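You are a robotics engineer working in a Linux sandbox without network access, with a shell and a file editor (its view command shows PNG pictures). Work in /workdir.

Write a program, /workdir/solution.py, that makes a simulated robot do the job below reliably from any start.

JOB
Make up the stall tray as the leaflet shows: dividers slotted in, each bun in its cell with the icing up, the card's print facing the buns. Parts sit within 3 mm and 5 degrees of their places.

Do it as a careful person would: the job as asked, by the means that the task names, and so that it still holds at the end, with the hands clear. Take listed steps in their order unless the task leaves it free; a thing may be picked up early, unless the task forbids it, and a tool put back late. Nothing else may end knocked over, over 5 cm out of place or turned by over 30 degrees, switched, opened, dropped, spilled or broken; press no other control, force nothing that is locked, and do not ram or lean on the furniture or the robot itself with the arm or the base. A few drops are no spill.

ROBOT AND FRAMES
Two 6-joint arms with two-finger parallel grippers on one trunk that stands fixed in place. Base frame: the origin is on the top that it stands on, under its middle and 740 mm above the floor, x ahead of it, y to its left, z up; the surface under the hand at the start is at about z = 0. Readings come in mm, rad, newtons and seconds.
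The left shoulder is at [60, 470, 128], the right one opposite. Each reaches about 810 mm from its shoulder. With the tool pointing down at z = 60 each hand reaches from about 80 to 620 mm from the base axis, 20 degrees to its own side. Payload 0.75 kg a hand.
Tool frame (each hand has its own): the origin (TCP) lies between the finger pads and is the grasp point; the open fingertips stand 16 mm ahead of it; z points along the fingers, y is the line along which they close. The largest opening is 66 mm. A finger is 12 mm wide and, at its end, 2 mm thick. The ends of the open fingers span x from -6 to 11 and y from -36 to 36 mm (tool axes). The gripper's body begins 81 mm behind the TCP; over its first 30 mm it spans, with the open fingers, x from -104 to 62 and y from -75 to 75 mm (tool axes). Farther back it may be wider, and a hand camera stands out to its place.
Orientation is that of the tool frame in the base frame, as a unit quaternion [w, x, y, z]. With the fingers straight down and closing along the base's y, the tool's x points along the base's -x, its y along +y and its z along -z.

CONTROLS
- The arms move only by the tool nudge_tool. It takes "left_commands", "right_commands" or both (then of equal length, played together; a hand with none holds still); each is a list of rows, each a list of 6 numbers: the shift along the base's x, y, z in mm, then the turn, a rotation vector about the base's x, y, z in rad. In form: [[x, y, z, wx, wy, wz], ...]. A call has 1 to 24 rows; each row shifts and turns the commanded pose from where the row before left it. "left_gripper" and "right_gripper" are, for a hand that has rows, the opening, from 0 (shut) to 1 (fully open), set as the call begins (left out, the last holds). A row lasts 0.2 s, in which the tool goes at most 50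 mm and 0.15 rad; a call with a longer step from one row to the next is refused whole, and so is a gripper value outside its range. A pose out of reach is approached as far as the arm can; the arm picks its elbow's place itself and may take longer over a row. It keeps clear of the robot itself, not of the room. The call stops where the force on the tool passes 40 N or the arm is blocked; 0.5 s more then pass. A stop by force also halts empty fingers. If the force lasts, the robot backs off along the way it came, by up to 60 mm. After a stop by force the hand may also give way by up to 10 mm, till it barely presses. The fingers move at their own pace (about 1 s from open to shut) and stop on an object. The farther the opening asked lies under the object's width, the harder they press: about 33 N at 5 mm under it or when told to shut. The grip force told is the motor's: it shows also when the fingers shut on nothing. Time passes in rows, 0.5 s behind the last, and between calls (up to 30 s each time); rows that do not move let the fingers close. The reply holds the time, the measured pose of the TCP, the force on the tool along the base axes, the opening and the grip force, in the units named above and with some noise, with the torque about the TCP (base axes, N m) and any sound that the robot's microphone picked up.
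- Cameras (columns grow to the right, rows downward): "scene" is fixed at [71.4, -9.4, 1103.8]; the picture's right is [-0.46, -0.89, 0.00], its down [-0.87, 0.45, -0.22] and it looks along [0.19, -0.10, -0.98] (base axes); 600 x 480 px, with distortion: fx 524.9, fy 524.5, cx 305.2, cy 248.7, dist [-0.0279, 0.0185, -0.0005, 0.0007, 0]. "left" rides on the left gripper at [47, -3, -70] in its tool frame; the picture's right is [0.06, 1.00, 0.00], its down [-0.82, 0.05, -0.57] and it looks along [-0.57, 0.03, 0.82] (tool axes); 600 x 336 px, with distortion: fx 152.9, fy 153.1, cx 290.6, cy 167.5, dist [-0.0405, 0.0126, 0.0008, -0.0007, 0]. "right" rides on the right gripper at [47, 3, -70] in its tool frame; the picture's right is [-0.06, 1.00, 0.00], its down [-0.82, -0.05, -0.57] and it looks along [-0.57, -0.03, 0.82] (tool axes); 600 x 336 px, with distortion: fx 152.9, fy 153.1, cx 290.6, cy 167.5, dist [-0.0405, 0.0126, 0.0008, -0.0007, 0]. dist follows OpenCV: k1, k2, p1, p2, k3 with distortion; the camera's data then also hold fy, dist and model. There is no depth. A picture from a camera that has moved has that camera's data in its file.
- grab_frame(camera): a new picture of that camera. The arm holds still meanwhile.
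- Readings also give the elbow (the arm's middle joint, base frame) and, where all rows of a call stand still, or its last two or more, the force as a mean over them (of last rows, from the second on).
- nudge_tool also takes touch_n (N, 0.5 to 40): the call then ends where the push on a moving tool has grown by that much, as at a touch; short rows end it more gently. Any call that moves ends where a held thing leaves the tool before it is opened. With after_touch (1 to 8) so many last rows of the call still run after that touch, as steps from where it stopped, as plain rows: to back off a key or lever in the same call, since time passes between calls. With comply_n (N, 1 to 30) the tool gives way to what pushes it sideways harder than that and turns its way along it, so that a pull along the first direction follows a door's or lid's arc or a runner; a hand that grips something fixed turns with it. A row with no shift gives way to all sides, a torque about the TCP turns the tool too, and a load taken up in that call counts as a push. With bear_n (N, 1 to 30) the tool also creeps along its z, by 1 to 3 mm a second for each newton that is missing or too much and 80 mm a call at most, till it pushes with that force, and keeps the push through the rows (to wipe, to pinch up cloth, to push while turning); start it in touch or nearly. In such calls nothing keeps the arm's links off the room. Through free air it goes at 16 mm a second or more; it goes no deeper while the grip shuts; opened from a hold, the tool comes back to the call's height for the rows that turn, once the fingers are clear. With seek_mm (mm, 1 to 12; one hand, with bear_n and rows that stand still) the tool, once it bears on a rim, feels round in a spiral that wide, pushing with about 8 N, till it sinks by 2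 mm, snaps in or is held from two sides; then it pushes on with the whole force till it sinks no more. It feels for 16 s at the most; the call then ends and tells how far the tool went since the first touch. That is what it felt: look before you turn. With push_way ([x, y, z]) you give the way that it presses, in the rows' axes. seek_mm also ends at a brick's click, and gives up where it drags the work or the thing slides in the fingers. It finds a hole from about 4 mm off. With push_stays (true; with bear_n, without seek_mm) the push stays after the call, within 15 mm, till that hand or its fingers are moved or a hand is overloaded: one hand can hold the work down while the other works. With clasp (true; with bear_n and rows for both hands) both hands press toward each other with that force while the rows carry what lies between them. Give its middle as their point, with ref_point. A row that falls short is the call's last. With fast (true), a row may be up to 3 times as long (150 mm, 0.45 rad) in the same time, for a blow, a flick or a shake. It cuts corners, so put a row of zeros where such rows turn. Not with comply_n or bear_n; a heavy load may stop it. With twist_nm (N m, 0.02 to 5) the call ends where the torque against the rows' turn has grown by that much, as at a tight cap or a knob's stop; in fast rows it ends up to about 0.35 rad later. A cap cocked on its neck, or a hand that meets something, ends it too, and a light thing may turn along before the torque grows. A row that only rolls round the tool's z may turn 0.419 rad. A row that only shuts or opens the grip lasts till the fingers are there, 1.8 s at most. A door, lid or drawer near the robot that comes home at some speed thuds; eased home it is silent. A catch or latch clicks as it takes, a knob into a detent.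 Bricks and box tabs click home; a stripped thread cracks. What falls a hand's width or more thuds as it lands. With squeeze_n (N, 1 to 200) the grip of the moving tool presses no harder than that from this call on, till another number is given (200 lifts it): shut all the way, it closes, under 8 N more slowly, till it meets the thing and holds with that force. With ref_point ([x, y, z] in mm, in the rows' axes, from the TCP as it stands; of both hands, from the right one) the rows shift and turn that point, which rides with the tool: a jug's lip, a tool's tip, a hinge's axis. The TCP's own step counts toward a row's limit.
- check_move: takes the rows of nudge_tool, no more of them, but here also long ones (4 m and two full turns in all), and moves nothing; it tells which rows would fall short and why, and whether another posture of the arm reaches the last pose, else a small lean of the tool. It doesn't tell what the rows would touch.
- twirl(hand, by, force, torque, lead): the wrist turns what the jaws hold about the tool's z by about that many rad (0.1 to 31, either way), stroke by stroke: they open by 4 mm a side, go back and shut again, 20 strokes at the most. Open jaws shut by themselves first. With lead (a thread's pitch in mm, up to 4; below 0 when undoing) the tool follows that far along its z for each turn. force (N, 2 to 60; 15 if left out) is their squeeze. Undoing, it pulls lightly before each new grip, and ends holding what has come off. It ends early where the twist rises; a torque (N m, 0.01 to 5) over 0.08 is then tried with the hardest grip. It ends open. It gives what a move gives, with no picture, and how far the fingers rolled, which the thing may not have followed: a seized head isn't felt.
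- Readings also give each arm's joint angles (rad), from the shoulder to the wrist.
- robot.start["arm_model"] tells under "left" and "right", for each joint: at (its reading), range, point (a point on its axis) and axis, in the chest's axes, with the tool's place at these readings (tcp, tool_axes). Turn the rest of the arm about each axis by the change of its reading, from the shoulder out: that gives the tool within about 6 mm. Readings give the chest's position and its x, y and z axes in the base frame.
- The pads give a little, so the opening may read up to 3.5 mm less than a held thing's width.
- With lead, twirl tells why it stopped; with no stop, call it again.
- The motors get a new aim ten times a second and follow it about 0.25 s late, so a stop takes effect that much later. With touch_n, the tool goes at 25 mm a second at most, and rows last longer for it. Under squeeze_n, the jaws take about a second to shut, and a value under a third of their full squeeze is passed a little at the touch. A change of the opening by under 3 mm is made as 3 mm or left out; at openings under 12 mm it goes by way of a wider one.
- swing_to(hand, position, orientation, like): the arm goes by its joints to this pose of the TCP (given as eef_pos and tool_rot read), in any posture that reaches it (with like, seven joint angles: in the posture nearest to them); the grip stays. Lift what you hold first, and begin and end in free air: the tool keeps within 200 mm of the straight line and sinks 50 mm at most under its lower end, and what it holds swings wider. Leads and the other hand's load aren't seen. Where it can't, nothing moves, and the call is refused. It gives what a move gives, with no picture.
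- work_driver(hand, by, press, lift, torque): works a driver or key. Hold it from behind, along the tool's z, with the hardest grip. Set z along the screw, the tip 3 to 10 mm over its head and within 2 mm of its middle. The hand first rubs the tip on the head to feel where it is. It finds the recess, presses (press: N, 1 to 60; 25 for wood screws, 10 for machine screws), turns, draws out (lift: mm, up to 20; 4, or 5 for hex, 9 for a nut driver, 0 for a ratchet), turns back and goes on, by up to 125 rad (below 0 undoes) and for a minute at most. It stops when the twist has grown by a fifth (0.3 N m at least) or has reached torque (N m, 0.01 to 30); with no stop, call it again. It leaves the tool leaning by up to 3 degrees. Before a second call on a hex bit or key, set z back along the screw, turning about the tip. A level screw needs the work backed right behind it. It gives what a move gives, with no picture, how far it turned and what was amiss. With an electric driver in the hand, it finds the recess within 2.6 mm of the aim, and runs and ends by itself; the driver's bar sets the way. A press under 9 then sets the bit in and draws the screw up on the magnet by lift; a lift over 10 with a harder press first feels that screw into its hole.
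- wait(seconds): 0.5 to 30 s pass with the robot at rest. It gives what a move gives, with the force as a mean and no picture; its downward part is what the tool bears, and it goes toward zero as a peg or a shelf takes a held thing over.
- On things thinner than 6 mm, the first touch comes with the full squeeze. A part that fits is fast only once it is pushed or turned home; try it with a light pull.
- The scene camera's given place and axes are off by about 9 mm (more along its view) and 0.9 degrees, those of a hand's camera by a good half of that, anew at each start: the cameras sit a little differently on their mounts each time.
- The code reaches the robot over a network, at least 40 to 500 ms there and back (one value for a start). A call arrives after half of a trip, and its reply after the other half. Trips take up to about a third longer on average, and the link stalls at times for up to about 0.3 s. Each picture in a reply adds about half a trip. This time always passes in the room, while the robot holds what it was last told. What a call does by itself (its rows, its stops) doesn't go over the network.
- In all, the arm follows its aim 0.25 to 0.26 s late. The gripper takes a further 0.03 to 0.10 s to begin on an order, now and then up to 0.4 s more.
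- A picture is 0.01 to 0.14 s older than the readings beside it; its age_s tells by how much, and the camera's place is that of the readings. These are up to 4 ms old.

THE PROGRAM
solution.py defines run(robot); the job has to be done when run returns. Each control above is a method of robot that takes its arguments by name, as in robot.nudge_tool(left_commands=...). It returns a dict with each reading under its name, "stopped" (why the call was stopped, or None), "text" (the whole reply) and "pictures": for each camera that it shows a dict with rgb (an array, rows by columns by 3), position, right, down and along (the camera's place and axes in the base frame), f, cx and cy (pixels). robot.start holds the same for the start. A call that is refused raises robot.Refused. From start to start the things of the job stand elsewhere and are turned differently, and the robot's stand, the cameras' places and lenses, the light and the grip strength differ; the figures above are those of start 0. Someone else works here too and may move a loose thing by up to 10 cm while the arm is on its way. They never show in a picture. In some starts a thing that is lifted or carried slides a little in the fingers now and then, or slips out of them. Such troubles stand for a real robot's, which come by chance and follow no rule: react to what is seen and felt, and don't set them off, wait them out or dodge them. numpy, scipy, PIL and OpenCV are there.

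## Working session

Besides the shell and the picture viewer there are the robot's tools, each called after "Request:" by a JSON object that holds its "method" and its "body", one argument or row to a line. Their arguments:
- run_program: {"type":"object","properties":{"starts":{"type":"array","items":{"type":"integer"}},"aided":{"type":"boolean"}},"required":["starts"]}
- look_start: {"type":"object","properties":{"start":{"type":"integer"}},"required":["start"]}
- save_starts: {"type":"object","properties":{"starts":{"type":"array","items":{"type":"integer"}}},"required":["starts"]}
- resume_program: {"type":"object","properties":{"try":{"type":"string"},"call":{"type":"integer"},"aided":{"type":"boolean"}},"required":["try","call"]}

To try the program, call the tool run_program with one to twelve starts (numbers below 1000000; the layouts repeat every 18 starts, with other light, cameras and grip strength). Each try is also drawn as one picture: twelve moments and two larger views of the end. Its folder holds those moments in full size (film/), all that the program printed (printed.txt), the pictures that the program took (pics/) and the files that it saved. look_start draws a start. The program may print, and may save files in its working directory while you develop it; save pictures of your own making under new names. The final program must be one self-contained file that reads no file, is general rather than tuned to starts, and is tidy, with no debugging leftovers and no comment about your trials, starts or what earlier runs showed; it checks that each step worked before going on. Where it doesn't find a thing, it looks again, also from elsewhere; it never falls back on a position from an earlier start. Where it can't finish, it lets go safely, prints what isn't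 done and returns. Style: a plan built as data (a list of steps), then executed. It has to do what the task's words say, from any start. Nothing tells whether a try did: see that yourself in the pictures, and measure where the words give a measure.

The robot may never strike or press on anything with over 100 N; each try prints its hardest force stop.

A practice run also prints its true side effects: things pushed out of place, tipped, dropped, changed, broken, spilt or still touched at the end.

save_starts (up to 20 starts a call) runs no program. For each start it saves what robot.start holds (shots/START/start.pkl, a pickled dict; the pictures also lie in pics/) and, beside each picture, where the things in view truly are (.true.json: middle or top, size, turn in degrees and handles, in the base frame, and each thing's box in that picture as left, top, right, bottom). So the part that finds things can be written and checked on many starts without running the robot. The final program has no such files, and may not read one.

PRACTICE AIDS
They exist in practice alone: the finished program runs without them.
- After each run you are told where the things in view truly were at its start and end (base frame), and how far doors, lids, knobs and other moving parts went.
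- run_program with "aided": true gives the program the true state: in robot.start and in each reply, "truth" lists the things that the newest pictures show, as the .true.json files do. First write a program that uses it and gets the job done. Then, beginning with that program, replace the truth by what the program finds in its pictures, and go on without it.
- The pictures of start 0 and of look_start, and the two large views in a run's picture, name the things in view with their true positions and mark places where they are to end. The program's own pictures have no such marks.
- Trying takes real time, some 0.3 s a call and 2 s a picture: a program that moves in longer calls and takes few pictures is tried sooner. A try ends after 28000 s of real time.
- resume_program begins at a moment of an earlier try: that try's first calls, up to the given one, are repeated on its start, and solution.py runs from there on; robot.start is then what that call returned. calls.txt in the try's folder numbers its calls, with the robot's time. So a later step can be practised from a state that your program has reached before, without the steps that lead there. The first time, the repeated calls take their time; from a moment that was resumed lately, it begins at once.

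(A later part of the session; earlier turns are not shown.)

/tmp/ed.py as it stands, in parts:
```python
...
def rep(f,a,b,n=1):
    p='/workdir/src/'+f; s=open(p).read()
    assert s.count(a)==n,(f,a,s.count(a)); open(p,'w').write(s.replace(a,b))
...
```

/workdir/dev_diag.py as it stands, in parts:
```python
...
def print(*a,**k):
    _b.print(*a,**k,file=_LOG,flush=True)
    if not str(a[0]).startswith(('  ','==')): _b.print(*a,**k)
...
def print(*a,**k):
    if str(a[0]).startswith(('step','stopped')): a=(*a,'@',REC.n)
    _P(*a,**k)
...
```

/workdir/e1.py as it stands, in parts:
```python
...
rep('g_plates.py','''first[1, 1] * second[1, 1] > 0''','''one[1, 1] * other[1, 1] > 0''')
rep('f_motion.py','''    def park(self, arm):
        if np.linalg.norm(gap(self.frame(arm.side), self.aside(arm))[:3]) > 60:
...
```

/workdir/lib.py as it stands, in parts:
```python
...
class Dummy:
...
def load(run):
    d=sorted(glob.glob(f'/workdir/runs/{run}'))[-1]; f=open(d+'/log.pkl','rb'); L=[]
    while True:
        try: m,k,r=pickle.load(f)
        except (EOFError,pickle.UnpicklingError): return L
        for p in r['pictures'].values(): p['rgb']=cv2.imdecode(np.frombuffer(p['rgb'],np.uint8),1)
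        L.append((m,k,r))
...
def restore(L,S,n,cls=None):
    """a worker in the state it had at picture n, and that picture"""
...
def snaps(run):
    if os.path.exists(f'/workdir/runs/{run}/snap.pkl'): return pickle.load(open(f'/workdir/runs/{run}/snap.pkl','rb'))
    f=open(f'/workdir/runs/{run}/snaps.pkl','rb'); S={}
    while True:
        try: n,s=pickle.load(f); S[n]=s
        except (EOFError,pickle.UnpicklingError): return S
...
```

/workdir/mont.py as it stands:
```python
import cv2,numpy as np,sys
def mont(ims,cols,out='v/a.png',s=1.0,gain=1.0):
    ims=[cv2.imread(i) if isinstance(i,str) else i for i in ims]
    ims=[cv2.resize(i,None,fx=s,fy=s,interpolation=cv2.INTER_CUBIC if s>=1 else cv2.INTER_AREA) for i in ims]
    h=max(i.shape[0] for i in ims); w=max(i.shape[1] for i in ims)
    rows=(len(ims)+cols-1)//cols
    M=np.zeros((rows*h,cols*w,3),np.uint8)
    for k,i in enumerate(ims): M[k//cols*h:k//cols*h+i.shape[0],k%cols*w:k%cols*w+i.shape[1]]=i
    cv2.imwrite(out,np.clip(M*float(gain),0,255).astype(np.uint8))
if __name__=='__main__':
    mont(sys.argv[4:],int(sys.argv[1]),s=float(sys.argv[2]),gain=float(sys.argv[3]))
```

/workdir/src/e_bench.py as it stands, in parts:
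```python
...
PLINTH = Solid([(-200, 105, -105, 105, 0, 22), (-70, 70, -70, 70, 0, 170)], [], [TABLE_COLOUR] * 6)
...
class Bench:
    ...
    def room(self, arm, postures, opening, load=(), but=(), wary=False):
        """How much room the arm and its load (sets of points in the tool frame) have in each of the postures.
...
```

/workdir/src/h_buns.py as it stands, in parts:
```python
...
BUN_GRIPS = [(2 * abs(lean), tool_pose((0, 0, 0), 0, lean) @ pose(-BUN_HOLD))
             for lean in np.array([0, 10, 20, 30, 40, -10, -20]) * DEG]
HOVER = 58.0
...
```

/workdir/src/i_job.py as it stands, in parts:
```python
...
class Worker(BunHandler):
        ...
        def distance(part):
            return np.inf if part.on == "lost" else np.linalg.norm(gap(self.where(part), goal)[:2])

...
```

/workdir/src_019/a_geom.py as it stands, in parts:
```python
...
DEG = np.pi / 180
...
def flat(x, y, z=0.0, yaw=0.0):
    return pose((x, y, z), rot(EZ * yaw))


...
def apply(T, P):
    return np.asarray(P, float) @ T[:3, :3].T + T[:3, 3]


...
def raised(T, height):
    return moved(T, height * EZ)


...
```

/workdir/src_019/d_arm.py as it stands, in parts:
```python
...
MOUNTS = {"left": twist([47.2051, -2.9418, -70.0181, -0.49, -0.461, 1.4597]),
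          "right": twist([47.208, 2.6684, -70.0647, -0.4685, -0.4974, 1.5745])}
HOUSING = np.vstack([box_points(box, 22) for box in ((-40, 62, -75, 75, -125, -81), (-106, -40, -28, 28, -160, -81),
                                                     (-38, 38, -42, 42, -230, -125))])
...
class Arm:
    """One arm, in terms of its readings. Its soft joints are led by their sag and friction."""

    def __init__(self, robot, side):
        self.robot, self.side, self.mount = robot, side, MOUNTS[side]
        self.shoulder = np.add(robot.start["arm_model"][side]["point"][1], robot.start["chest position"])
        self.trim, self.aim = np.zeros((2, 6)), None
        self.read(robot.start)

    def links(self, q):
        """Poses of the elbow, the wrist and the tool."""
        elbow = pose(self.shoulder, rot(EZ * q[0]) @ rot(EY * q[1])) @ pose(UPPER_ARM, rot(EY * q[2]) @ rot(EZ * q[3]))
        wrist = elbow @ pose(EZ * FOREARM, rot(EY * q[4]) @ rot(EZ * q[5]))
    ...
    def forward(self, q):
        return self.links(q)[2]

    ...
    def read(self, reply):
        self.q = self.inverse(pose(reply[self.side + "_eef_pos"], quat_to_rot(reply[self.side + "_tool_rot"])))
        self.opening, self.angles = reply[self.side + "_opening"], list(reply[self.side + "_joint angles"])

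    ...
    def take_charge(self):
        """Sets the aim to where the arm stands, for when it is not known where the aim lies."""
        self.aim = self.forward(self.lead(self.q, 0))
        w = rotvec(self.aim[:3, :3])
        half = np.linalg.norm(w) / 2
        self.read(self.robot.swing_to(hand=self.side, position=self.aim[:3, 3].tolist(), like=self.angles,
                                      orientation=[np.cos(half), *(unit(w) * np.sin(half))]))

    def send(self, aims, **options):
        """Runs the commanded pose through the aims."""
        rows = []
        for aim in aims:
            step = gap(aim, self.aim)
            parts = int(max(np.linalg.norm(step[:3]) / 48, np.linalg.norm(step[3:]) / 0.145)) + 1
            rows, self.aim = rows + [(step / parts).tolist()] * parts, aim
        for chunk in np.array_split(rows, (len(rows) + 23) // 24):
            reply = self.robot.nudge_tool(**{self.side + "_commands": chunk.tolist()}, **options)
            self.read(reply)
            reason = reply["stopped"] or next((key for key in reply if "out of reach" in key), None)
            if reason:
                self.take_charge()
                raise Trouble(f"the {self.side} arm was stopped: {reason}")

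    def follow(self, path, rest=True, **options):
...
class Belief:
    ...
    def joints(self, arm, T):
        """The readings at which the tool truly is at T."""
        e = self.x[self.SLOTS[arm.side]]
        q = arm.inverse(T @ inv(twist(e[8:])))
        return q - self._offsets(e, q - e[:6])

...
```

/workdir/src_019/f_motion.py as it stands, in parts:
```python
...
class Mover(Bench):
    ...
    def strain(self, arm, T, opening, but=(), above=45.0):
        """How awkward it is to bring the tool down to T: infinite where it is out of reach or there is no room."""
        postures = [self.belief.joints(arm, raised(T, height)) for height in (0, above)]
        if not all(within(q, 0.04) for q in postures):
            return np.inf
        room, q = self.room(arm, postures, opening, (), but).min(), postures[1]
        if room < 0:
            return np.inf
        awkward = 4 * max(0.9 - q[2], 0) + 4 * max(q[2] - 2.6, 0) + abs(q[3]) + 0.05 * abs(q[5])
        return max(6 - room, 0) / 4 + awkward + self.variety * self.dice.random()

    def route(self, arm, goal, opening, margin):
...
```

```bash
cd /workdir && python3 - <<'E'
from lib import *
L=load('022_start47'); S=snaps('022_start47')
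b,v=restore(L,S,406); arm=b.arms['right']
part=min((p for p in b.parts if p.on=='table'),key=lambda p:np.linalg.norm(p.at[:2,3]-(202,-479)))
part.at=flat(202.5,-479,19)
for r in (142,155,170):
  part.at=flat(60+r,-479,19); print(r)
  for cost,G in BUN_GRIPS:
    o=[]
    for t in range(0,360,15):
        T=flat(*part.at[:3,3],t*DEG)@G; s=b.strain(arm,T,62,[part],HOVER)
        if s<np.inf: o.append('%d:%.1f(%.0f)'%(t,s,b.room(arm,[b.belief.joints(arm,raised(T,h)) for h in (0,HOVER)],62,(),[part]).min()))
    print('  lean',round(np.degrees(np.arcsin(G[0,2]))),*o)
E
```

```text
142
  lean 0 0:0.4(5)
  lean 10
  lean 20
  lean 30 120:1.3(2) 135:0.3(6) 150:0.3(6) 225:0.4(6) 240:1.4(2)
  lean 40 120:1.2(3) 135:0.4(6) 225:0.4(6) 240:1.3(3)
  lean -10 0:0.0(9) 15:0.8(3) 345:0.7(3)
  lean -20 0:0.0(7) 15:0.1(7) 30:0.6(4) 330:0.5(4) 345:0.0(7)
155
  lean 0 0:0.0(7) 15:1.4(0) 90:1.1(2) 270:1.1(2) 345:1.4(0)
  lean 10 90:1.3(2) 270:1.3(2)
  lean 20 90:1.4(2) 105:1.4(2) 120:0.3(7) 135:0.3(6) 150:1.7(0) 210:1.7(0) 225:0.4(6) 240:0.4(7) 255:1.5(2) 270:1.5(2)
  lean 30 90:1.6(2) 105:0.5(6) 120:0.4(8) 135:0.3(8) 150:0.3(8) 225:0.4(8) 240:0.5(8) 255:0.5(6) 270:1.6(2)
  lean 40 90:1.6(2) 105:0.5(8) 120:0.5(7) 135:0.4(8) 225:0.5(8) 240:0.5(7) 255:0.6(8) 270:1.7(2)
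  lean -10 0:0.0(9) 15:0.1(8) 30:1.0(2) 90:1.3(2) 270:1.2(2) 330:1.0(2) 345:0.0(8)
  lean -20 0:0.0(8) 15:0.1(7) 30:0.2(7) 45:0.3(6) 90:1.4(2) 270:1.4(2) 315:0.2(6) 330:0.1(7) 345:0.0(7)
170
  lean 0 0:0.0(10) 15:0.0(8) 30:0.7(3) 75:0.5(4) 90:0.1(9) 105:0.1(7) 120:0.3(5) 240:0.3(5) 255:0.1(7) 270:0.1(9) 285:0.5(4) 330:0.7(3) 345:0.0(8)
  lean 10 0:0.2(9) 90:0.3(8) 105:0.3(8) 120:0.2(7) 135:0.2(7) 225:0.3(7) 240:0.3(7) 255:0.3(8) 270:0.3(8)
  lean 20 90:0.4(8) 105:0.4(7) 120:0.3(8) 135:0.3(7) 150:0.2(7) 210:0.3(7) 225:0.4(7) 240:0.4(8) 255:0.4(7) 270:0.5(8)
  lean 30 90:0.5(7) 105:0.5(8) 120:0.4(7) 135:0.3(8) 150:0.3(8) 225:0.4(8) 240:0.5(7) 255:0.6(7) 270:0.6(8)
  lean 40 90:0.6(8) 105:0.6(7) 120:0.5(8) 135:0.4(8) 150:0.3(8) 225:0.5(8) 240:0.5(8) 255:0.6(8) 270:0.7(8)
  lean -10 0:0.0(9) 15:0.1(7) 30:0.1(7) 45:0.2(7) 60:0.3(6) 75:0.2(8) 90:0.3(9) 105:1.2(3) 255:1.1(3) 270:0.2(9) 285:0.2(8) 300:0.3(6) 315:0.1(7) 330:0.1(7) 345:0.0(7)
  lean -20 0:0.0(8) 15:0.1(8) 30:0.2(8) 45:0.2(8) 60:0.3(7) 75:0.4(7) 90:0.4(7) 270:0.4(7) 285:0.3(7) 300:0.2(7) 315:0.2(8) 330:0.1(8) 345:0.0(8)
```

```bash
cd /workdir && python3 - <<'E'
from lib import *
def col(a,r):
    a.read(r); T=a.forward(a.q); P=apply(T,HOUSING); Q=P-a.shoulder*[1,1,0]
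    d=PLINTH.distance(Q); i=d.argmin(); rad=np.hypot(Q[:,0],Q[:,1]); j=rad.argmin()
    return 'box %.0f'%(d[i]-8),HOUSING[i].round(),Q[i].round(),'radial %.0f'%rad[j],HOUSING[j].round(),round(Q[j,2])
L=load('022_start47'); a=Arm(Dummy(L[0][2]),'right')
for n in (408,416,427,436): print('blocked',*col(a,L[n][2]))
import glob
out=[]
for d in sorted(glob.glob('runs/0[12][4-92]*/log.pkl')):
    f=open(d,'rb'); m,k,r=pickle.load(f); A={s:Arm(Dummy(r),s) for s in MOUNTS}; n=0
    while True:
        try: m,k,r=pickle.load(f); n+=1
        except Exception: break
        for s,a in A.items():
            if s+'_commands' in k and np.hypot(*(r[s+'_eef_pos']-a.shoulder)[:2])<230 and r[s+'_eef_pos'][2]<200:
                c=col(a,r); out.append((float(c[0][4:]),d[5:16],n,'reach' in r['text'],c))
for o in sorted(out,key=first)[:22]: print(*o[1:4],*o[4])
E
```

```text
blocked box 21 [-40.  75. -81.] [ 97. -65. 183.] radial 92 [-106.   28.  -81.] 212
blocked box 22 [-40.  75. -81.] [ 97. -65. 182.] radial 93 [-106.   28.  -81.] 212
blocked box 27 [-106.   28.  -81.] [ 84.  -4. 202.] radial 85 [-106.   28.  -81.] 202
blocked box 23 [-40.  75. -81.] [ 97. -65. 186.] radial 91 [-106.   28.  -81.] 215
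022_start48 170 False box -0 [ 62.  54. -81.] [ 77. -73. 166.] radial 96 [ 62.  11. -81.] 166
022_start48 174 False box 0 [ 62.  54. -81.] [ 77. -75. 106.] radial 98 [ 62.  11. -81.] 106
022_start48 178 False box 0 [ 62.  54. -81.] [ 76. -75. 115.] radial 99 [ 62.  11. -81.] 115
022_start48 180 False box 0 [ 62.  54. -81.] [ 76. -75. 166.] radial 98 [ 62.  11. -81.] 166
022_start48 172 False box 1 [ 62.  54. -81.] [ 78. -75. 138.] radial 98 [ 62.  11. -81.] 138
022_start48 175 False box 1 [ 62.  54. -81.] [ 77. -75. 106.] radial 98 [ 62.  11. -81.] 106
022_start48 176 False box 1 [ 62.  54. -81.] [ 77. -75. 115.] radial 98 [ 62.  11. -81.] 115
019_start42 320 False box 6 [  62.   75. -103.] [ 84.  73. 158.] radial 100 [ 62.  32. -81.] 137
018_start24 450 False box 7 [ 62.  11. -81.] [ 80.  82. 106.] radial 111 [  62.  -11. -125.] 150
018_start24 451 False box 7 [  62.   11. -125.] [ 79.  82. 149.] radial 110 [  62.  -11. -125.] 150
019_start42 318 False box 7 [ 62.  75. -81.] [ 84.  72. 163.] radial 100 [ 62.  32. -81.] 164
019_start42 322 False box 7 [ 62.  75. -81.] [ 84.  73. 103.] radial 100 [ 62.  32. -81.] 104
019_start42 323 False box 7 [ 62.  75. -81.] [ 84.  73. 103.] radial 101 [ 62.  32. -81.] 104
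022_start48 165 False box 7 [ 62.  32. -81.] [ 74. -85. 152.] radial 93 [ 62. -32. -81.] 153
014_start3/ 32 False box 8 [-40.  75. -81.] [ 86. -57. 172.] radial 102 [ -40.   75. -125.] 215
018_start24 446 False box 8 [ 62.  11. -81.] [ 81.  82. 161.] radial 111 [  62.  -11. -125.] 206
018_start24 448 False box 8 [ 62.  11. -81.] [ 80.  82. 137.] radial 111 [  62.  -11. -125.] 182
018_start24 452 False box 8 [ 62.  11. -81.] [ 81.  82. 152.] radial 111 [  62.  -11. -125.] 196
018_start28 465 False box 8 [ 62.  11. -81.] [ 82. -81. 164.] radial 106 [ 62. -32. -81.] 167
018_start28 467 False box 8 [ 62.  11. -81.] [ 82. -80. 138.] radial 106 [ 62. -32. -81.] 140
019_start42 324 False box 8 [ 62.  75. -81.] [ 85.  75. 148.] radial 102 [ 62.  32. -81.] 149
022_start48 167 False box 8 [ 62.  32. -81.] [ 75. -85. 108.] radial 93 [ 62. -32. -81.] 108
```

```bash
cd /workdir && python3 - <<'E'
from ed import *
rep('d_arm.py','''    """One arm, in terms of its readings. Its soft joints are led by their sag and friction."""
''','''    """One arm, in terms of its readings. Its soft joints are led by their sag and friction.

    balked are the postures from which it could not get on to where it was sent."""
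''')
rep('d_arm.py','''        self.trim, self.aim = np.zeros((2, 6)), None
''','''        self.trim, self.aim, self.balked = np.zeros((2, 6)), None, []
''')
rep('d_arm.py','''            if reason:
                self.take_charge()
''','''            if reason:
                self.balked += [] if reply["stopped"] else [self.q]
                self.take_charge()
''')
rep('f_motion.py','''        awkward = 4 * max(0.9 - q[2], 0) + 4 * max(q[2] - 2.6, 0) + abs(q[3]) + 0.05 * abs(q[5])
''','''        awkward = 4 * max(0.9 - q[2], 0) + 4 * max(q[2] - 2.6, 0) + abs(q[3]) + 0.05 * abs(q[5])
        awkward += 6 * any(np.abs(q - balked).max() < 0.5 for balked in arm.balked)
''')
E
grep -B3 -A12 "@ 142" runs/022_start43/diag.txt | cut -c1-170; echo; grep -A75 "== step 2 " runs/022_start47/diag.txt | grep -v "seen\|spot" | cut -c1-150
```

```text
     138 slide [ 0.85 -0.2   0.1 ]
     138 seen [ 0.17 84.18 41.48] tilt 0.3 true-seen [-0.9 -1.2 -0.5] tilt 1 [ 0.8 -0.2  0.1]
     142 spot card lost 0.80 [-0.06  0.05  4.57 -0.21 -1.07 -0.13]
step 5: the card does not sit in its slots @ 142
  == 147 stock card tray [489.7   72.37  10.57]
     147 plan left +-14/+10 None left +-14/+10
     149 spot card tray 0.72 [ 0.85  0.1   0.09 -0.51  0.   -0.16]
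     151 spot card tray 0.69 [-1.14 -0.25  0.09 -0.34 -0.02  0.2 ]
     154 took left open 1.8 slip [ 0.47  0.    3.83  0.   -0.22  0.  ]
     159 stood [-0.61  0.35  0.    0.27  0.03 -0.05] tip z 57.10323104160588
     162 gauge 0.4
     163 regrip left at [143.78   1.34] open 1.8 slip [-0.46  0.   -0.01  0.    0.01 -0.  ]
     166 slide [-0.6   1.53 -0.4 ]
     166 seen [ -1.59  83.56 105.81] tilt 0.6 true-seen [ 0.9  1.5 -0.8] tilt 1 [-0.2  1.6 -0.4]
     168 slide [-0.2  0.6 -0.1]
     168 seen [-4.79 82.39 86.56] tilt 9.4 true-seen [0.1 0.7 0.4] tilt 10 [-0.1  0.6 -0.1]

== step 2 short divider stand t 92.5 call 36
     36 plan left -+30/+10 None left -+30/+10
     44 took left open 4.2 slip [ 0.08 -0.    1.8  -0.    0.14  0.  ]
     48 slide [-0.45  0.8  -5.07]
step 2: the short divider has slipped in the fingers @ 48
  == 53 stock short divider left [344.78 471.58 125.89]
     53 plan left -+30/+10 None left -+30/+10
     58 stood [-0.66 -0.24  0.   -0.2   0.11  0.27] tip z 12.550413423577773
     61 gauge 0.1
     62 regrip left at [354.97 454.33] open 4.2 slip [ 1.85 -0.   -0.2  -0.   -0.08 -0.  ]
     65 slide [ 0.   0.  -0.1]
     67 slide [-0.1  0.6 -0.4]
     69 slide [0.2 0.2 0.1]
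     70 settle [-0.5 -0.7 -0.2]
     71 stage 0 [-1.7  0.7  1.2 25.8 39.9] -> [-1.9  0.1  0.5 14.7 29.4]
     72 slide [-0.1 -0.2 -0.2]
     74 stage 1 [-2.6  0.4  0.7 14.5 28.6] -> [ 1.9  1.1  0.9 11.8 14.9]
     75 slide [ 0.   0.  -0.1]
     76 stage 2 [ 0.2  0.8  1.1 11.7 15.5] -> [ 0.   1.2  0.8 -0.3  0.3]
     77 slide [0.25 0.   0.  ]
== step 3 short divider stand t 217.2 call 81
     81 plan left -+30/+10 None left -+30/+10
     89 took left open 4.2 slip [-1.37  0.    0.19  0.    0.11 -0.  ]
     93 slide [-0.05  0.27 -4.49]
step 3: the short divider has slipped in the fingers @ 93
  == 98 stock short divider left [345.79 469.74 122.24]
     98 plan left -+30/+10 None left -+30/+10
     103 stood [ 0.47  1.47  0.    0.06 -0.04  0.28] tip z 13.790884075988973
     106 gauge -0.5
     107 regrip left at [358.71 457.13] open 4.2 slip [ 0.82 -0.    0.53 -0.   -0.01  0.  ]
     110 slide [0.3 0.  0. ]
     112 slide [ 0.1  0.4 -0.4]
     114 slide [ 0.2  0.2 -0.4]
     114 settle [-0.  -0.1  1.6]
     115 stage 0 [-2.2  0.1 -0.6 27.7 41.8] -> [-2.  -1.1 -1.3 14.4 29.7]
     116 slide [ 0.1  0.  -0.1]
     118 stage 1 [-2.6 -0.5 -1.1 14.  30.5] -> [ 0.6  0.3 -0.7 12.4 15.8]
     119 slide [2.25 0.   0.1 ]
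     120 stage 2 [ 1.5  0.5  0.1 12.  16.5] -> [-0.5  1.   1.  -0.3  0.8]
     121 slide [-0.3 -0.2 -0.1]
== step 4 short divider stand t 347.7 call 125
     125 plan left +-30/+20 None left +-30/+20
     132 took left open 4.2 slip [-1.5  -0.   -0.15 -0.    0.3  -0.  ]
     135 slide [-0.1   0.6   4.77]
step 4: the short divider has slipped in the fingers @ 135
  == 140 stock short divider left [340.25 470.41 137.24]
     140 plan left +-30/+20 None left +-30/+20
     145 stood [ 3.12 -0.35  0.   -0.01 -0.34 -0.01] tip z 14.603984110559036
     148 gauge 0.9
     149 regrip left at [359.56 455.55] open 4.2 slip [-1.17 -0.    0.92 -0.    0.19  0.  ]
     152 slide [-0.2   0.6   0.68]
     154 slide [-0.3 -0.2  0.1]
     156 slide [-0.3  0.   0. ]
```

```bash
cd /workdir && ls && wc -l src/*.py && cat build.sh && diff -r src src_019; ls runs 2>/dev/null | tail -20
```

```text
__pycache__
build.sh
buns1.pkl
buns2.pkl
buns3.pkl
bunset.py
c1.pkl
c2.pkl
calls.py
dev_dent.py
dev_diag.py
dev_drop.py
dev_ins.py
dev_survey.py
devlog.py
e1.py
e2.py
ed.py
exp.py
fing0.pkl
fing1.pkl
fing2.pkl
fing3.pkl
fit005.pkl
inhand.pkl
inhand2.pkl
kin.py
lib.py
mont.py
moves.py
names.py
o1.txt
o2.txt
pics
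pl2.pkl
pl3.pkl
pl4.pkl
pl5.pkl
pl6.pkl
plateset.py
rep.py
runs
shots
show.py
slips.py
solution.py
src
src_012
src_013
src_014
src_015
src_017
src_019
start0
strip.py
surv.pkl
t1.py
t10.py
t11.py
t12.py
t13.py
t14.py
t15.py
t16.py
t17.py
t18.py
t19.py
t2.py
t20.py
t21.py
t22.py
t23.py
t24.py
t25.py
t26.py
t27.py
t28.py
t29.py
t3.py
t30.py
t31.py
t32.py
t33.py
t34.py
t35.py
t36.py
t37.py
t38.py
t39.py
t4.py
t40.py
t41.py
t42.py
t43.py
t44.py
t45.py
t46.py
t47.py
t48.py
t49.py
t5.py
t50.py
t51.py
t52.py
t53.py
t54.py
t55.py
t6.py
t60.py
t61.py
t62.py
t63.py
t64.py
t65.py
t66.py
t67.py
t68.py
t69.py
t7.py
t70.py
t71.py
t72.py
t73.py
t74.py
t75.py
t76.py
t77.py
t78.py
t79.py
t8.py
t80.py
t81.py
t9.py
v
vis0.py
   110 src/a_geom.py
   280 src/b_shapes.py
   306 src/c_vision.py
   208 src/d_arm.py
   252 src/e_bench.py
   197 src/f_motion.py
   465 src/g_plates.py
   198 src/h_buns.py
   136 src/i_job.py
  2152 total
#!/bin/bash
# ./build.sh            -> final solution.py
# ./build.sh dev FILE.. -> solution.py with dev logging and FILEs appended
cd /workdir
cat src/*.py > solution.py
if [ "$1" = dev ]; then shift; cat "$@" devlog.py >> solution.py; fi
python3 -m py_compile solution.py && wc -l solution.py
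diff -r src/d_arm.py src_019/d_arm.py
32,34c32
<     """One arm, in terms of its readings. Its soft joints are led by their sag and friction.
< 
<     balked are the postures from which it could not get on to where it was sent."""
---
>     """One arm, in terms of its readings. Its soft joints are led by their sag and friction."""
39c37
<         self.trim, self.aim, self.balked = np.zeros((2, 6)), None, []
---
>         self.trim, self.aim = np.zeros((2, 6)), None
91d88
<                 self.balked += [] if reply["stopped"] else [self.q]
diff -r src/e_bench.py src_019/e_bench.py
124,125c124
<             pushed = best_fit(view, shape, guess, doubt + PUSHED, others)
<             fit = pushed if pushed.score > fit.score + 0.06 else fit
---
>             fit = max(fit, best_fit(view, shape, guess, doubt + PUSHED, others), key=lambda fit: fit.score)
diff -r src/f_motion.py src_019/f_motion.py
34d33
<         awkward += 6 * any(np.abs(q - balked).max() < 0.5 for balked in arm.balked)
diff -r src/i_job.py src_019/i_job.py
43c43
<         """Notes what the hands no longer hold, frees the empty ones and raises them all out of the work."""
---
>         """Notes what the hands no longer hold, draws the empty ones back and raises them all out of the work."""
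49,52c49,50
<             if not self.on(arm.side) and not self.parked(arm):
<                 arm.set_opening(arm.opening + 10)
<                 if within(self.belief.joints(arm, back)):
<                     self.glide(arm, back, GENTLE)
---
>             if not self.on(arm.side) and not self.parked(arm) and within(self.belief.joints(arm, back)):
>                 self.glide(arm, back, GENTLE)
019_start32
019_start36
019_start42
019_start44
019_start45
019_start46
019_start53
020_start53
021_start22
021_start42
021_start44
021_start45
022_start37
022_start38
022_start39
022_start41
022_start43
022_start47
022_start48
022_start49
```

```bash
cd /workdir && cat src/a_geom.py src/b_shapes.py
```

```text
import copy
import itertools

import cv2
import numpy as np
from scipy import ndimage, spatial
from scipy.sparse import csgraph
from scipy.spatial.transform import Rotation

# ---------------------------------------------------------------- geometry (mm, rad)

EX, EY, EZ = np.eye(3)
DEG = np.pi / 180


def rot(w):
    return cv2.Rodrigues(np.asarray(w, float))[0]


def rotvec(R):
    s = np.array([R[2, 1] - R[1, 2], R[0, 2] - R[2, 0], R[1, 0] - R[0, 1]]) / 2
    c, n = (np.trace(R) - 1) / 2, np.linalg.norm(s)
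    if c < -0.99:
        return cv2.Rodrigues(np.ascontiguousarray(R))[0].ravel()
    return s * (np.arctan2(n, c) / n if n > 1e-12 else 1.0)


def pose(p=(0, 0, 0), R=np.eye(3)):
    T = np.eye(4)
    T[:3, :3], T[:3, 3] = R, p
    return T


def flat(x, y, z=0.0, yaw=0.0):
    return pose((x, y, z), rot(EZ * yaw))


def twist(v):
    return pose(v[:3], rot(v[3:]))


def untwist(T):
    return np.r_[T[:3, 3], rotvec(T[:3, :3])]


def inv(T):
    return pose(-T[:3, :3].T @ T[:3, 3], T[:3, :3].T)


def apply(T, P):
    return np.asarray(P, float) @ T[:3, :3].T + T[:3, 3]


def gap(A, B):
    """Shift and turn, in the outer frame's axes, that take pose B to pose A."""
    return np.r_[A[:3, 3] - B[:3, 3], rotvec(A[:3, :3] @ B[:3, :3].T)]


def moved(T, v):
    """Pose T shifted by v[:3] and turned about its own origin by v[3:], in the outer frame's axes."""
    return pose(T[:3, 3] + v[:3], rot(v[3:]) @ T[:3, :3] if len(v) > 3 else T[:3, :3])


def raised(T, height):
    return moved(T, height * EZ)


def yaw_of(T):
    return np.arctan2(T[1, 0], T[0, 0])


def unit(v):
    return v / np.maximum(np.linalg.norm(v, axis=-1, keepdims=True), 1e-9)


def quat_to_rot(q):
    q = unit(np.asarray(q, float))
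    return rot(unit(q[1:]) * 2 * np.arctan2(np.linalg.norm(q[1:]), q[0]))


def adjoint(T):
    """Carries a small shift and turn from the frame that T places to the outer frame."""
    R = T[:3, :3]
    return np.block([[R, np.cross(T[:3, 3], R.T).T], [np.zeros((3, 3)), R]])


def spread(*sigmas):
    return np.diag(np.square(sigmas))


def first(option):
    return option[0]


def box_distance(P, lo, hi):
    """Signed distance of points from axis-parallel boxes."""
    d = np.maximum(lo - P, P - hi)
    return np.linalg.norm(np.maximum(d, 0), axis=-1) + np.minimum(d.max(-1), 0)


def box_points(box, pitch):
    """Points on the faces of a box (x0, x1, y0, y1, z0, z1)."""
    box = np.reshape(box, (3, 2))
    ticks = [np.linspace(a, b, int(np.ceil((b - a) / pitch)) + 1) for a, b in box]
    P = np.stack(np.meshgrid(*ticks), -1).reshape(-1, 3)
    return P[((P == box[:, 0]) | (P == box[:, 1])).any(1)]


class Trouble(Exception):
    """A step did not work."""


# ---------------------------------------------------------------- shapes

TABLE_COLOUR, CRUST = np.array([[120.0, 125.0, 118.0], [130.0, 80.0, 15.0]])


def ramp(value, low, high):
    return np.clip((value - low) / (high - low), 0, 1)


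def likeness(shade, colour, slack):
    """How well (0 to 1) log colours over the table's match a colour in brightness, red over green, green over blue."""
    off = (shade - np.log((colour + 4) / (TABLE_COLOUR + 4))) @ [[1 / 3, 1, 0], [1 / 3, -1, 1], [1 / 3, 0, -1]]
    return ramp(np.abs(off / slack).max(-1), 1.2, 0.8)


def cast_rays(bodies, origin, ways):
    """How far each ray runs till it meets one of the placed bodies, and the colour there."""
    nearest, colour = np.full(len(ways), np.inf), np.tile(TABLE_COLOUR, (len(ways), 1))
    for body, T in bodies:
        t, c = body.cast(apply(inv(T), origin), ways @ T[:3, :3])
        nearer = t < nearest
        nearest[nearer], colour[nearer] = t[nearer], c[nearer]
    return nearest, colour


class Shape:
    """A body with edges: points on them, their directions, and the edge that each point is on."""

    SPACING, ASIDE, HIDES_ITSELF = 3, 1, True

    def set_edges(self, edges):
        length = np.linalg.norm(edges[:, 1] - edges[:, 0], axis=1)
        count = np.maximum(np.round(length), 2).astype(int)
        self.edges, self.edge_of = edges, np.repeat(np.arange(len(count)), count)
        share = np.concatenate([(np.arange(n) + 0.5) / n for n in count])
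        a, b = edges[self.edge_of, 0], edges[self.edge_of, 1]
        self.points, self.ways = a + share[:, None] * (b - a), unit(b - a)
        self.to_end = np.minimum(share, 1 - share) * length[self.edge_of]

    def outline(self, view, T, others):
        """Visible edge points, the normals in the picture, the step in log colour across them, edge numbers.

        others are the placed bodies round about; with None for them, a step of any kind will do."""
        P = apply(T, self.points)
        uv = view.project(P)
        run = (view.project(P + 0.1 * self.ways @ T[:3, :3].T) - uv) * 10
        scale = np.linalg.norm(run, axis=1)
        seen = view.shows(P) & (self.to_end * scale > 1.2)
        seen &= np.diff(np.floor(np.cumsum(scale * seen) / self.SPACING), prepend=-1) > 0
        i, bodies, eye = np.flatnonzero(seen), [(self, T), *(others or ())], np.zeros(3)
        i = i[cast_rays(bodies if self.HIDES_ITSELF else bodies[1:], eye, P[i])[0] > 1 - 0.05 / P[i, 2]]
        normal = unit(run[i]) @ [[0, 1], [-1, 0]]
        aside = np.c_[normal / view.focal, np.zeros(len(i))] * self.ASIDE
        before, behind = (cast_rays(bodies, eye, P[i] / P[i, 2:] + s * aside)[1] for s in (-1, 1))
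        return self.points[i], normal, np.log(behind / before) * (others is not None), self.edge_of[i]

    def judge(self, profile, wanted):
        """The size of each step along colour profiles across the outline, and how like an edge it is (0 to 1)."""
        rise, level = profile[:, 5:-1] - profile[:, 1:-5], (profile[:, 5:-1] + profile[:, 1:-5]) / 2 + 12
        known = np.abs(wanted).max(1) > 0.05
        way = unit(np.where(known[:, None], wanted, 1.0))[:, None]
        size, relative = (rise * way).sum(-1), (rise / level * way).sum(-1)
        size[~known], relative[~known] = np.abs(size[~known]), 0.7 * np.abs(relative[~known])
        return size, ramp(relative, 0.08, 0.48)


class Solid(Shape):
    """Blocks less cuts, each (x0, x1, y0, y1, z0, z1); colours of the faces toward -x, +x, -y, +y, -z, +z.

    The arms keep a berth from it besides their own."""

    def __init__(self, blocks, cuts, colours, berth=0.0):
        self.colours, self.berth = np.array(colours, float), berth
        blocks, cuts = np.reshape(blocks, (-1, 3, 2)), np.reshape(cuts, (-1, 3, 2))
        ticks = [np.unique(np.round(np.r_[blocks[:, k].ravel(), cuts[:, k].ravel()], 6)) for k in range(3)]
        mids = np.stack(np.meshgrid(*[(t[1:] + t[:-1]) / 2 for t in ticks], indexing="ij"), -1)[..., None, :]

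        def inside(boxes):
            return ((mids > boxes[:, :, 0]) & (mids < boxes[:, :, 1])).all(-1).any(-1)

        full = inside(blocks) & ~inside(cuts)
        self.boxes = self._merge(full.copy(), ticks)
        self.bounds = np.array([self.boxes[:, 0].min(0), self.boxes[:, 1].max(0)])
        self.set_edges(self._edges(full, ticks))

    @staticmethod
    def _merge(left, ticks):
        boxes = []
        while left.any():
            lo = np.argwhere(left)[0]
            hi = lo + 1
            for k, grow in enumerate(np.eye(3, dtype=int)):
                while hi[k] < left.shape[k] and left[tuple(map(slice, lo, hi + grow))].all():
                    hi[k] += 1
            left[tuple(map(slice, lo, hi))] = False
            boxes.append([[ticks[k][i[k]] for k in range(3)] for i in (lo, hi)])
        return np.array(boxes)

    @staticmethod
    def _edges(full, ticks):
        edges = []
        for k in range(3):
            a, b = (k + 1) % 3, (k + 2) % 3
            f = np.pad(full, 1).transpose(a, b, k).astype(int)
            code = f[:-1, :-1] + 2 * f[1:, :-1] + 4 * f[:-1, 1:] + 8 * f[1:, 1:]
            code[~np.isin(code, (1, 2, 4, 8, 7, 11, 13, 14))] = 0
            for i, j in np.argwhere(code.any(-1)):
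                breaks = np.flatnonzero(np.diff(code[i, j]))
                for s, e in zip(breaks[:-1], breaks[1:]):
                    if code[i, j, e]:
                        ends = np.zeros((2, 3))
                        ends[:, a], ends[:, b], ends[:, k] = ticks[a][i], ticks[b][j], (ticks[k][s], ticks[k][e])
                        edges.append(ends)
        return np.array(edges)

    def cast(self, origin, ways):
        ways = np.where(np.abs(ways) < 1e-9, 1e-9, ways)
        t = (self.boxes[None] - origin) / ways[:, None, None, :]
        near, far = np.minimum(t[:, :, 0], t[:, :, 1]), np.maximum(t[:, :, 0], t[:, :, 1]).min(-1)
        enter = near.max(-1)
        enter[(enter > far) | (enter < 0)] = np.inf
        rays, box = np.arange(len(ways)), enter.argmin(1)
        axis = near[rays, box].argmax(-1)
        return enter[rays, box], self.colours[2 * axis + (ways[rays, axis] < 0)]

    def distance(self, P):
        return box_distance(P[:, None], self.boxes[:, 0], self.boxes[:, 1]).min(1) - self.berth


class Plate(Solid):
    """A divider or the card. Its faces may be in the light or in the shade, so a step in hue alone also counts."""

    def judge(self, profile, wanted):
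        hue = wanted - wanted.mean(1, keepdims=True)
        hue = np.where(np.linalg.norm(hue, axis=1, keepdims=True) > 0.3, hue, wanted)
        return np.maximum(super().judge(profile, wanted), super().judge(profile, hue))

    def lit(self, up):
        """A divider as it looks when the light from above comes from that direction."""
        plate, (shaded, bright) = copy.copy(self), self.colours[[0, 5]]
        plate.colours = shaded + np.outer(np.maximum(np.outer(up, [-1, 1]), 0), bright - shaded)
        return plate

    def surface(self):
        """Points on the faces and long edges, and the outward normals there, each as long as its area."""
        (_, half, height), x = self.bounds[1], np.arange(self.bounds[0, 0] + 2, self.bounds[1, 0], 4)
        section = [(s * half, z * height, s * height / 5, 0) for s in (1, -1) for z in np.arange(0.1, 1, 0.2)]
        section += [(s * half / 2, z * height, 0, (2 * z - 1) * half) for s in (1, -1) for z in (0, 1)]
        rows = np.array([(along, y, z, 0, 4 * dy, 4 * dz) for along in x for y, z, dy, dz in section])
        return np.hsplit(rows[self.distance(rows[:, :3]) < 0.1], 2)


class Group(Shape):
    """Placed solids that move as one, with riders whose own edges are left out."""

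    def __init__(self, parts, riders=()):
        self.parts = [*parts, *riders]
        self.set_edges(np.vstack([apply(T, solid.edges) for solid, T in parts]))

    def cast(self, origin, ways):
        return cast_rays(self.parts, origin, ways)


class Dome(Shape):
    """A bun, with its origin at its middle and the icing toward z; slack is how far the icing's tint may be off."""

    SPACING, ASIDE, HIDES_ITSELF = 2, 2, False
    RADIUS, HALF_HEIGHT, WAIST, POWERS = 27.8, 19.0, -4.0, (3.0, 2.6)

    def __init__(self, icing, light, stretch=(1, 1, 1)):
        self.icing, self.slack = np.array(icing, float), (light, 0.19, 0.27)
        self.bounds = np.outer([-1, 1], [self.RADIUS, self.RADIUS, self.HALF_HEIGHT])
        self.skin = self._skin(72, 41) * stretch
        self.faces = np.unique(spatial.ConvexHull(self._skin(20, 11) * stretch).equations.round(4), axis=0)

    def squeezed(self, opening):
        """The bun as it bulges between fingers that close along its y."""
        across = min((opening + 1) / (2 * self.RADIUS), 1)
        return Dome(self.icing, self.slack[0], across ** np.array([-0.15, 1, -0.1]))

    def _skin(self, around, up):
        turn, rise = np.meshgrid(np.arange(around) * 2 * np.pi / around, np.linspace(-1.4, 1.4, up))
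        power = np.where(rise < 0, *self.POWERS)
        scale = (np.cos(rise) ** power + np.abs(np.sin(rise)) ** power) ** (-1 / power)
        r, z = self.RADIUS * np.cos(rise) * scale, np.sin(rise) * scale
        z = self.WAIST + z * (self.HALF_HEIGHT - np.sign(z) * self.WAIST)
        return np.stack([r * np.cos(turn), r * np.sin(turn), z], -1).reshape(-1, 3)

    def outline(self, view, T, others):
        P = apply(T, self.skin)
        rim = cv2.convexHull((P[:, :2] / np.maximum(P[:, 2:], 1)).astype(np.float32), returnPoints=False).ravel()
        self.points = self.skin[rim]
        run = (np.roll(self.points, -1, axis=0) - np.roll(self.points, 1, axis=0)) / 2
        self.ways, self.to_end, self.edge_of = run, np.full(len(rim), 99), np.arange(len(rim)) * 6 // len(rim)
        return super().outline(view, T, others)

    def judge(self, profile, wanted):
        """The outline may be icing or crust anywhere, on an unknown ground any sharp step, but has no crust outside."""
        if wanted.any():
            judge = super().judge
            size, strength = np.maximum(judge(profile, wanted), judge(profile, wanted + np.log(CRUST / self.icing)))
        else:
            rise, level = profile[:, 5:-1] - profile[:, 1:-5], (profile[:, 5:-1] + profile[:, 1:-5]) / 2 + 20
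            broad = ndimage.uniform_filter1d(rise, 11, axis=1)
            size, sharp, broad = np.linalg.norm([rise, rise / level, broad / level], axis=-1)
            strength = ramp(sharp - 0.8 * broad, 0.04, 0.2)
        red, _, blue = profile[:, :-6].transpose(2, 0, 1)
        return size, strength * ramp((red - blue) / (red + blue + 8), 0.7, 0.55)

    def iced(self, view, T):
        """Whether the top of the bun has the tint of its icing rather than that of crust."""
        top = view.colours(view.project(apply(T, self.skin[self.skin[:, 2] > 16]))[None])[0]
        seen, icing, crust = np.diff(np.log(np.array([np.median(top, axis=0), self.icing, CRUST]) + 4))
        return np.linalg.norm(seen - icing) < np.linalg.norm(seen - crust)

    def cast(self, origin, ways):
        rate, height = ways @ self.faces[:, :3].T, self.faces[:, :3] @ origin + self.faces[:, 3]
        t = -height / np.where(np.abs(rate) < 1e-9, 1e-9, rate)
        enter, leave = np.where(rate < 0, t, -1e9).max(1), np.where(rate < 0, 1e9, t).min(1)
        return np.where((enter > 0) & (enter < leave), enter, np.inf), np.tile(self.icing, (len(ways), 1))

    def distance(self, P):
        return (P @ self.faces[:, :3].T + self.faces[:, 3]).max(1)


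class Fingers(Shape):
    """The gripper's fingers at an opening, in the tool frame, as its own camera sees them."""

    LINES = np.array([[[7.4, -0.2, 16.0], [0.5, -0.2, 16.0]], [[-4.1, 0.3, 10.8], [-27.4, 6.9, -50.9]],
                      [[16.4, 20.7, -28.5], [8.9, 3.2, 10.1]], [[6.4, 4.7, -29.0], [9.1, 6.2, -42.8]],
                      [[12.3, 6.5, -46.0], [17.9, 7.1, -52.2]], [[15.9, 7.5, -55.0], [4.3, 7.5, -55.0]]])
    HULLS = ([[8, 0, 16], [-2, 0, 16], [8, 2, 16], [-2, 2, 16], [17, 5.5, -39], [19, 26, -40], [-30, 7.5, -57]],
             [[x, y, z] for x, z in ((17, -38), (26, -47), (27.5, -53), (23, -59), (-25, -62)) for y in (7.5, 29)],
             [[x, y, z] for x, z in ((19, -58), (20, -80), (-22, -58), (-24, -80)) for y in (8, 30)])

    def __init__(self, opening):
        half = EY * opening / 2
        self.hulls = [(np.array(hull) + half) * [1, s, 1] for hull in self.HULLS for s in (1, -1)]
        self.set_edges(np.vstack([self.LINES + half, ((self.LINES + half) * [1, -1, 1])[:, ::-1]]))

    def outline(self, view, T, others):
        P = apply(T, self.points)
        i = np.flatnonzero(view.shows(P))
        run = view.project(P[i] + 0.1 * self.ways[i] @ T[:3, :3].T) - view.project(P[i])
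        return self.points[i], unit(run) @ [[0, 1], [-1, 0]], np.ones((len(i), 3)), self.edge_of[i]


# ---------------------------------------------------------------- the kit
# Tray frame: origin on the table under the middle of the cells, y toward the wall with the card's slot.
# A plate (divider or card) has its origin at the middle of its lower edge, x along it and z up.

DARK_WOOD = [(65, 40, 24)] * 5 + [(125, 85, 62)]
LIGHT_WOOD = [(105, 75, 35)] * 5 + [(200, 165, 105)]
PRINT, PAPER = (150, 125, 40), (200, 195, 180)
PITCH, FLOOR, RIM = 72.0, 6.0, 28.0

TRAY = Solid([(-153.5, 153.5, -81.3, 97.5, 0, RIM)],
             [(-141.6, 141.6, -69.6, 69.6, FLOOR, RIM), (-146.6, 146.6, -3.2, 3.2, FLOOR, RIM),
              (-41.4, 41.4, 81.35, 85.6, FLOOR, RIM)]
             + [(k * PITCH - 3.2, k * PITCH + 3.2, -74.6, 74.6, FLOOR, RIM) for k in (-1, 0, 1)], DARK_WOOD)
STAND = Solid([(-150, 150, -78, 78, 0, 6), (-120, -110, -78, 78, 0, 14), (-30, -20, -78, 78, 0, 14),
               (105, 115, 42, 78, 0, 14), (60, 70, -38, -2, 0, 24), (110, 120, -38, -2, 0, 24)], [], DARK_WOOD)
LONG = Plate([(-146, 146, -2.5, 2.5, 0, 22)],
             [(k * PITCH - 3.1, k * PITCH + 3.1, -3, 3, 11, 22) for k in (-1, 0, 1)], LIGHT_WOOD)
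SHORT = Plate([(-74, 74, -2.5, 2.5, 0, 22)], [(-3.1, 3.1, -3, 3, 0, 11)], LIGHT_WOOD)
CARD = Plate([(-40, 40, -1.5, 1.5, 0, 70)], [], [PAPER, PAPER, PRINT, (150, 148, 135), PAPER, (235, 232, 220)], 4)
BUNS = {"strawberry bun": Dome((222, 133, 156), 0.5), "vanilla bun": Dome((222, 217, 199), 0.3),
        "pandan bun": Dome((125, 168, 71), 0.6), "chocolate bun": Dome((65, 46, 39), 0.55)}
LEAFLET = Solid([(0, 1, -210, 210, 0, 297)], [], [(215, 212, 195)] * 6)
LEAFLET_LEAN = pose(8 * EZ, rot(EY * 30 * DEG))
BACK, FRONT = 1, -1


def cell(column, row):
    return flat((column - 1.5) * PITCH, row * PITCH / 2, FLOOR + Dome.HALF_HEIGHT)


CELLS = np.array([cell(column, row)[:3, 3] for column in range(4) for row in (BACK, FRONT)])
```

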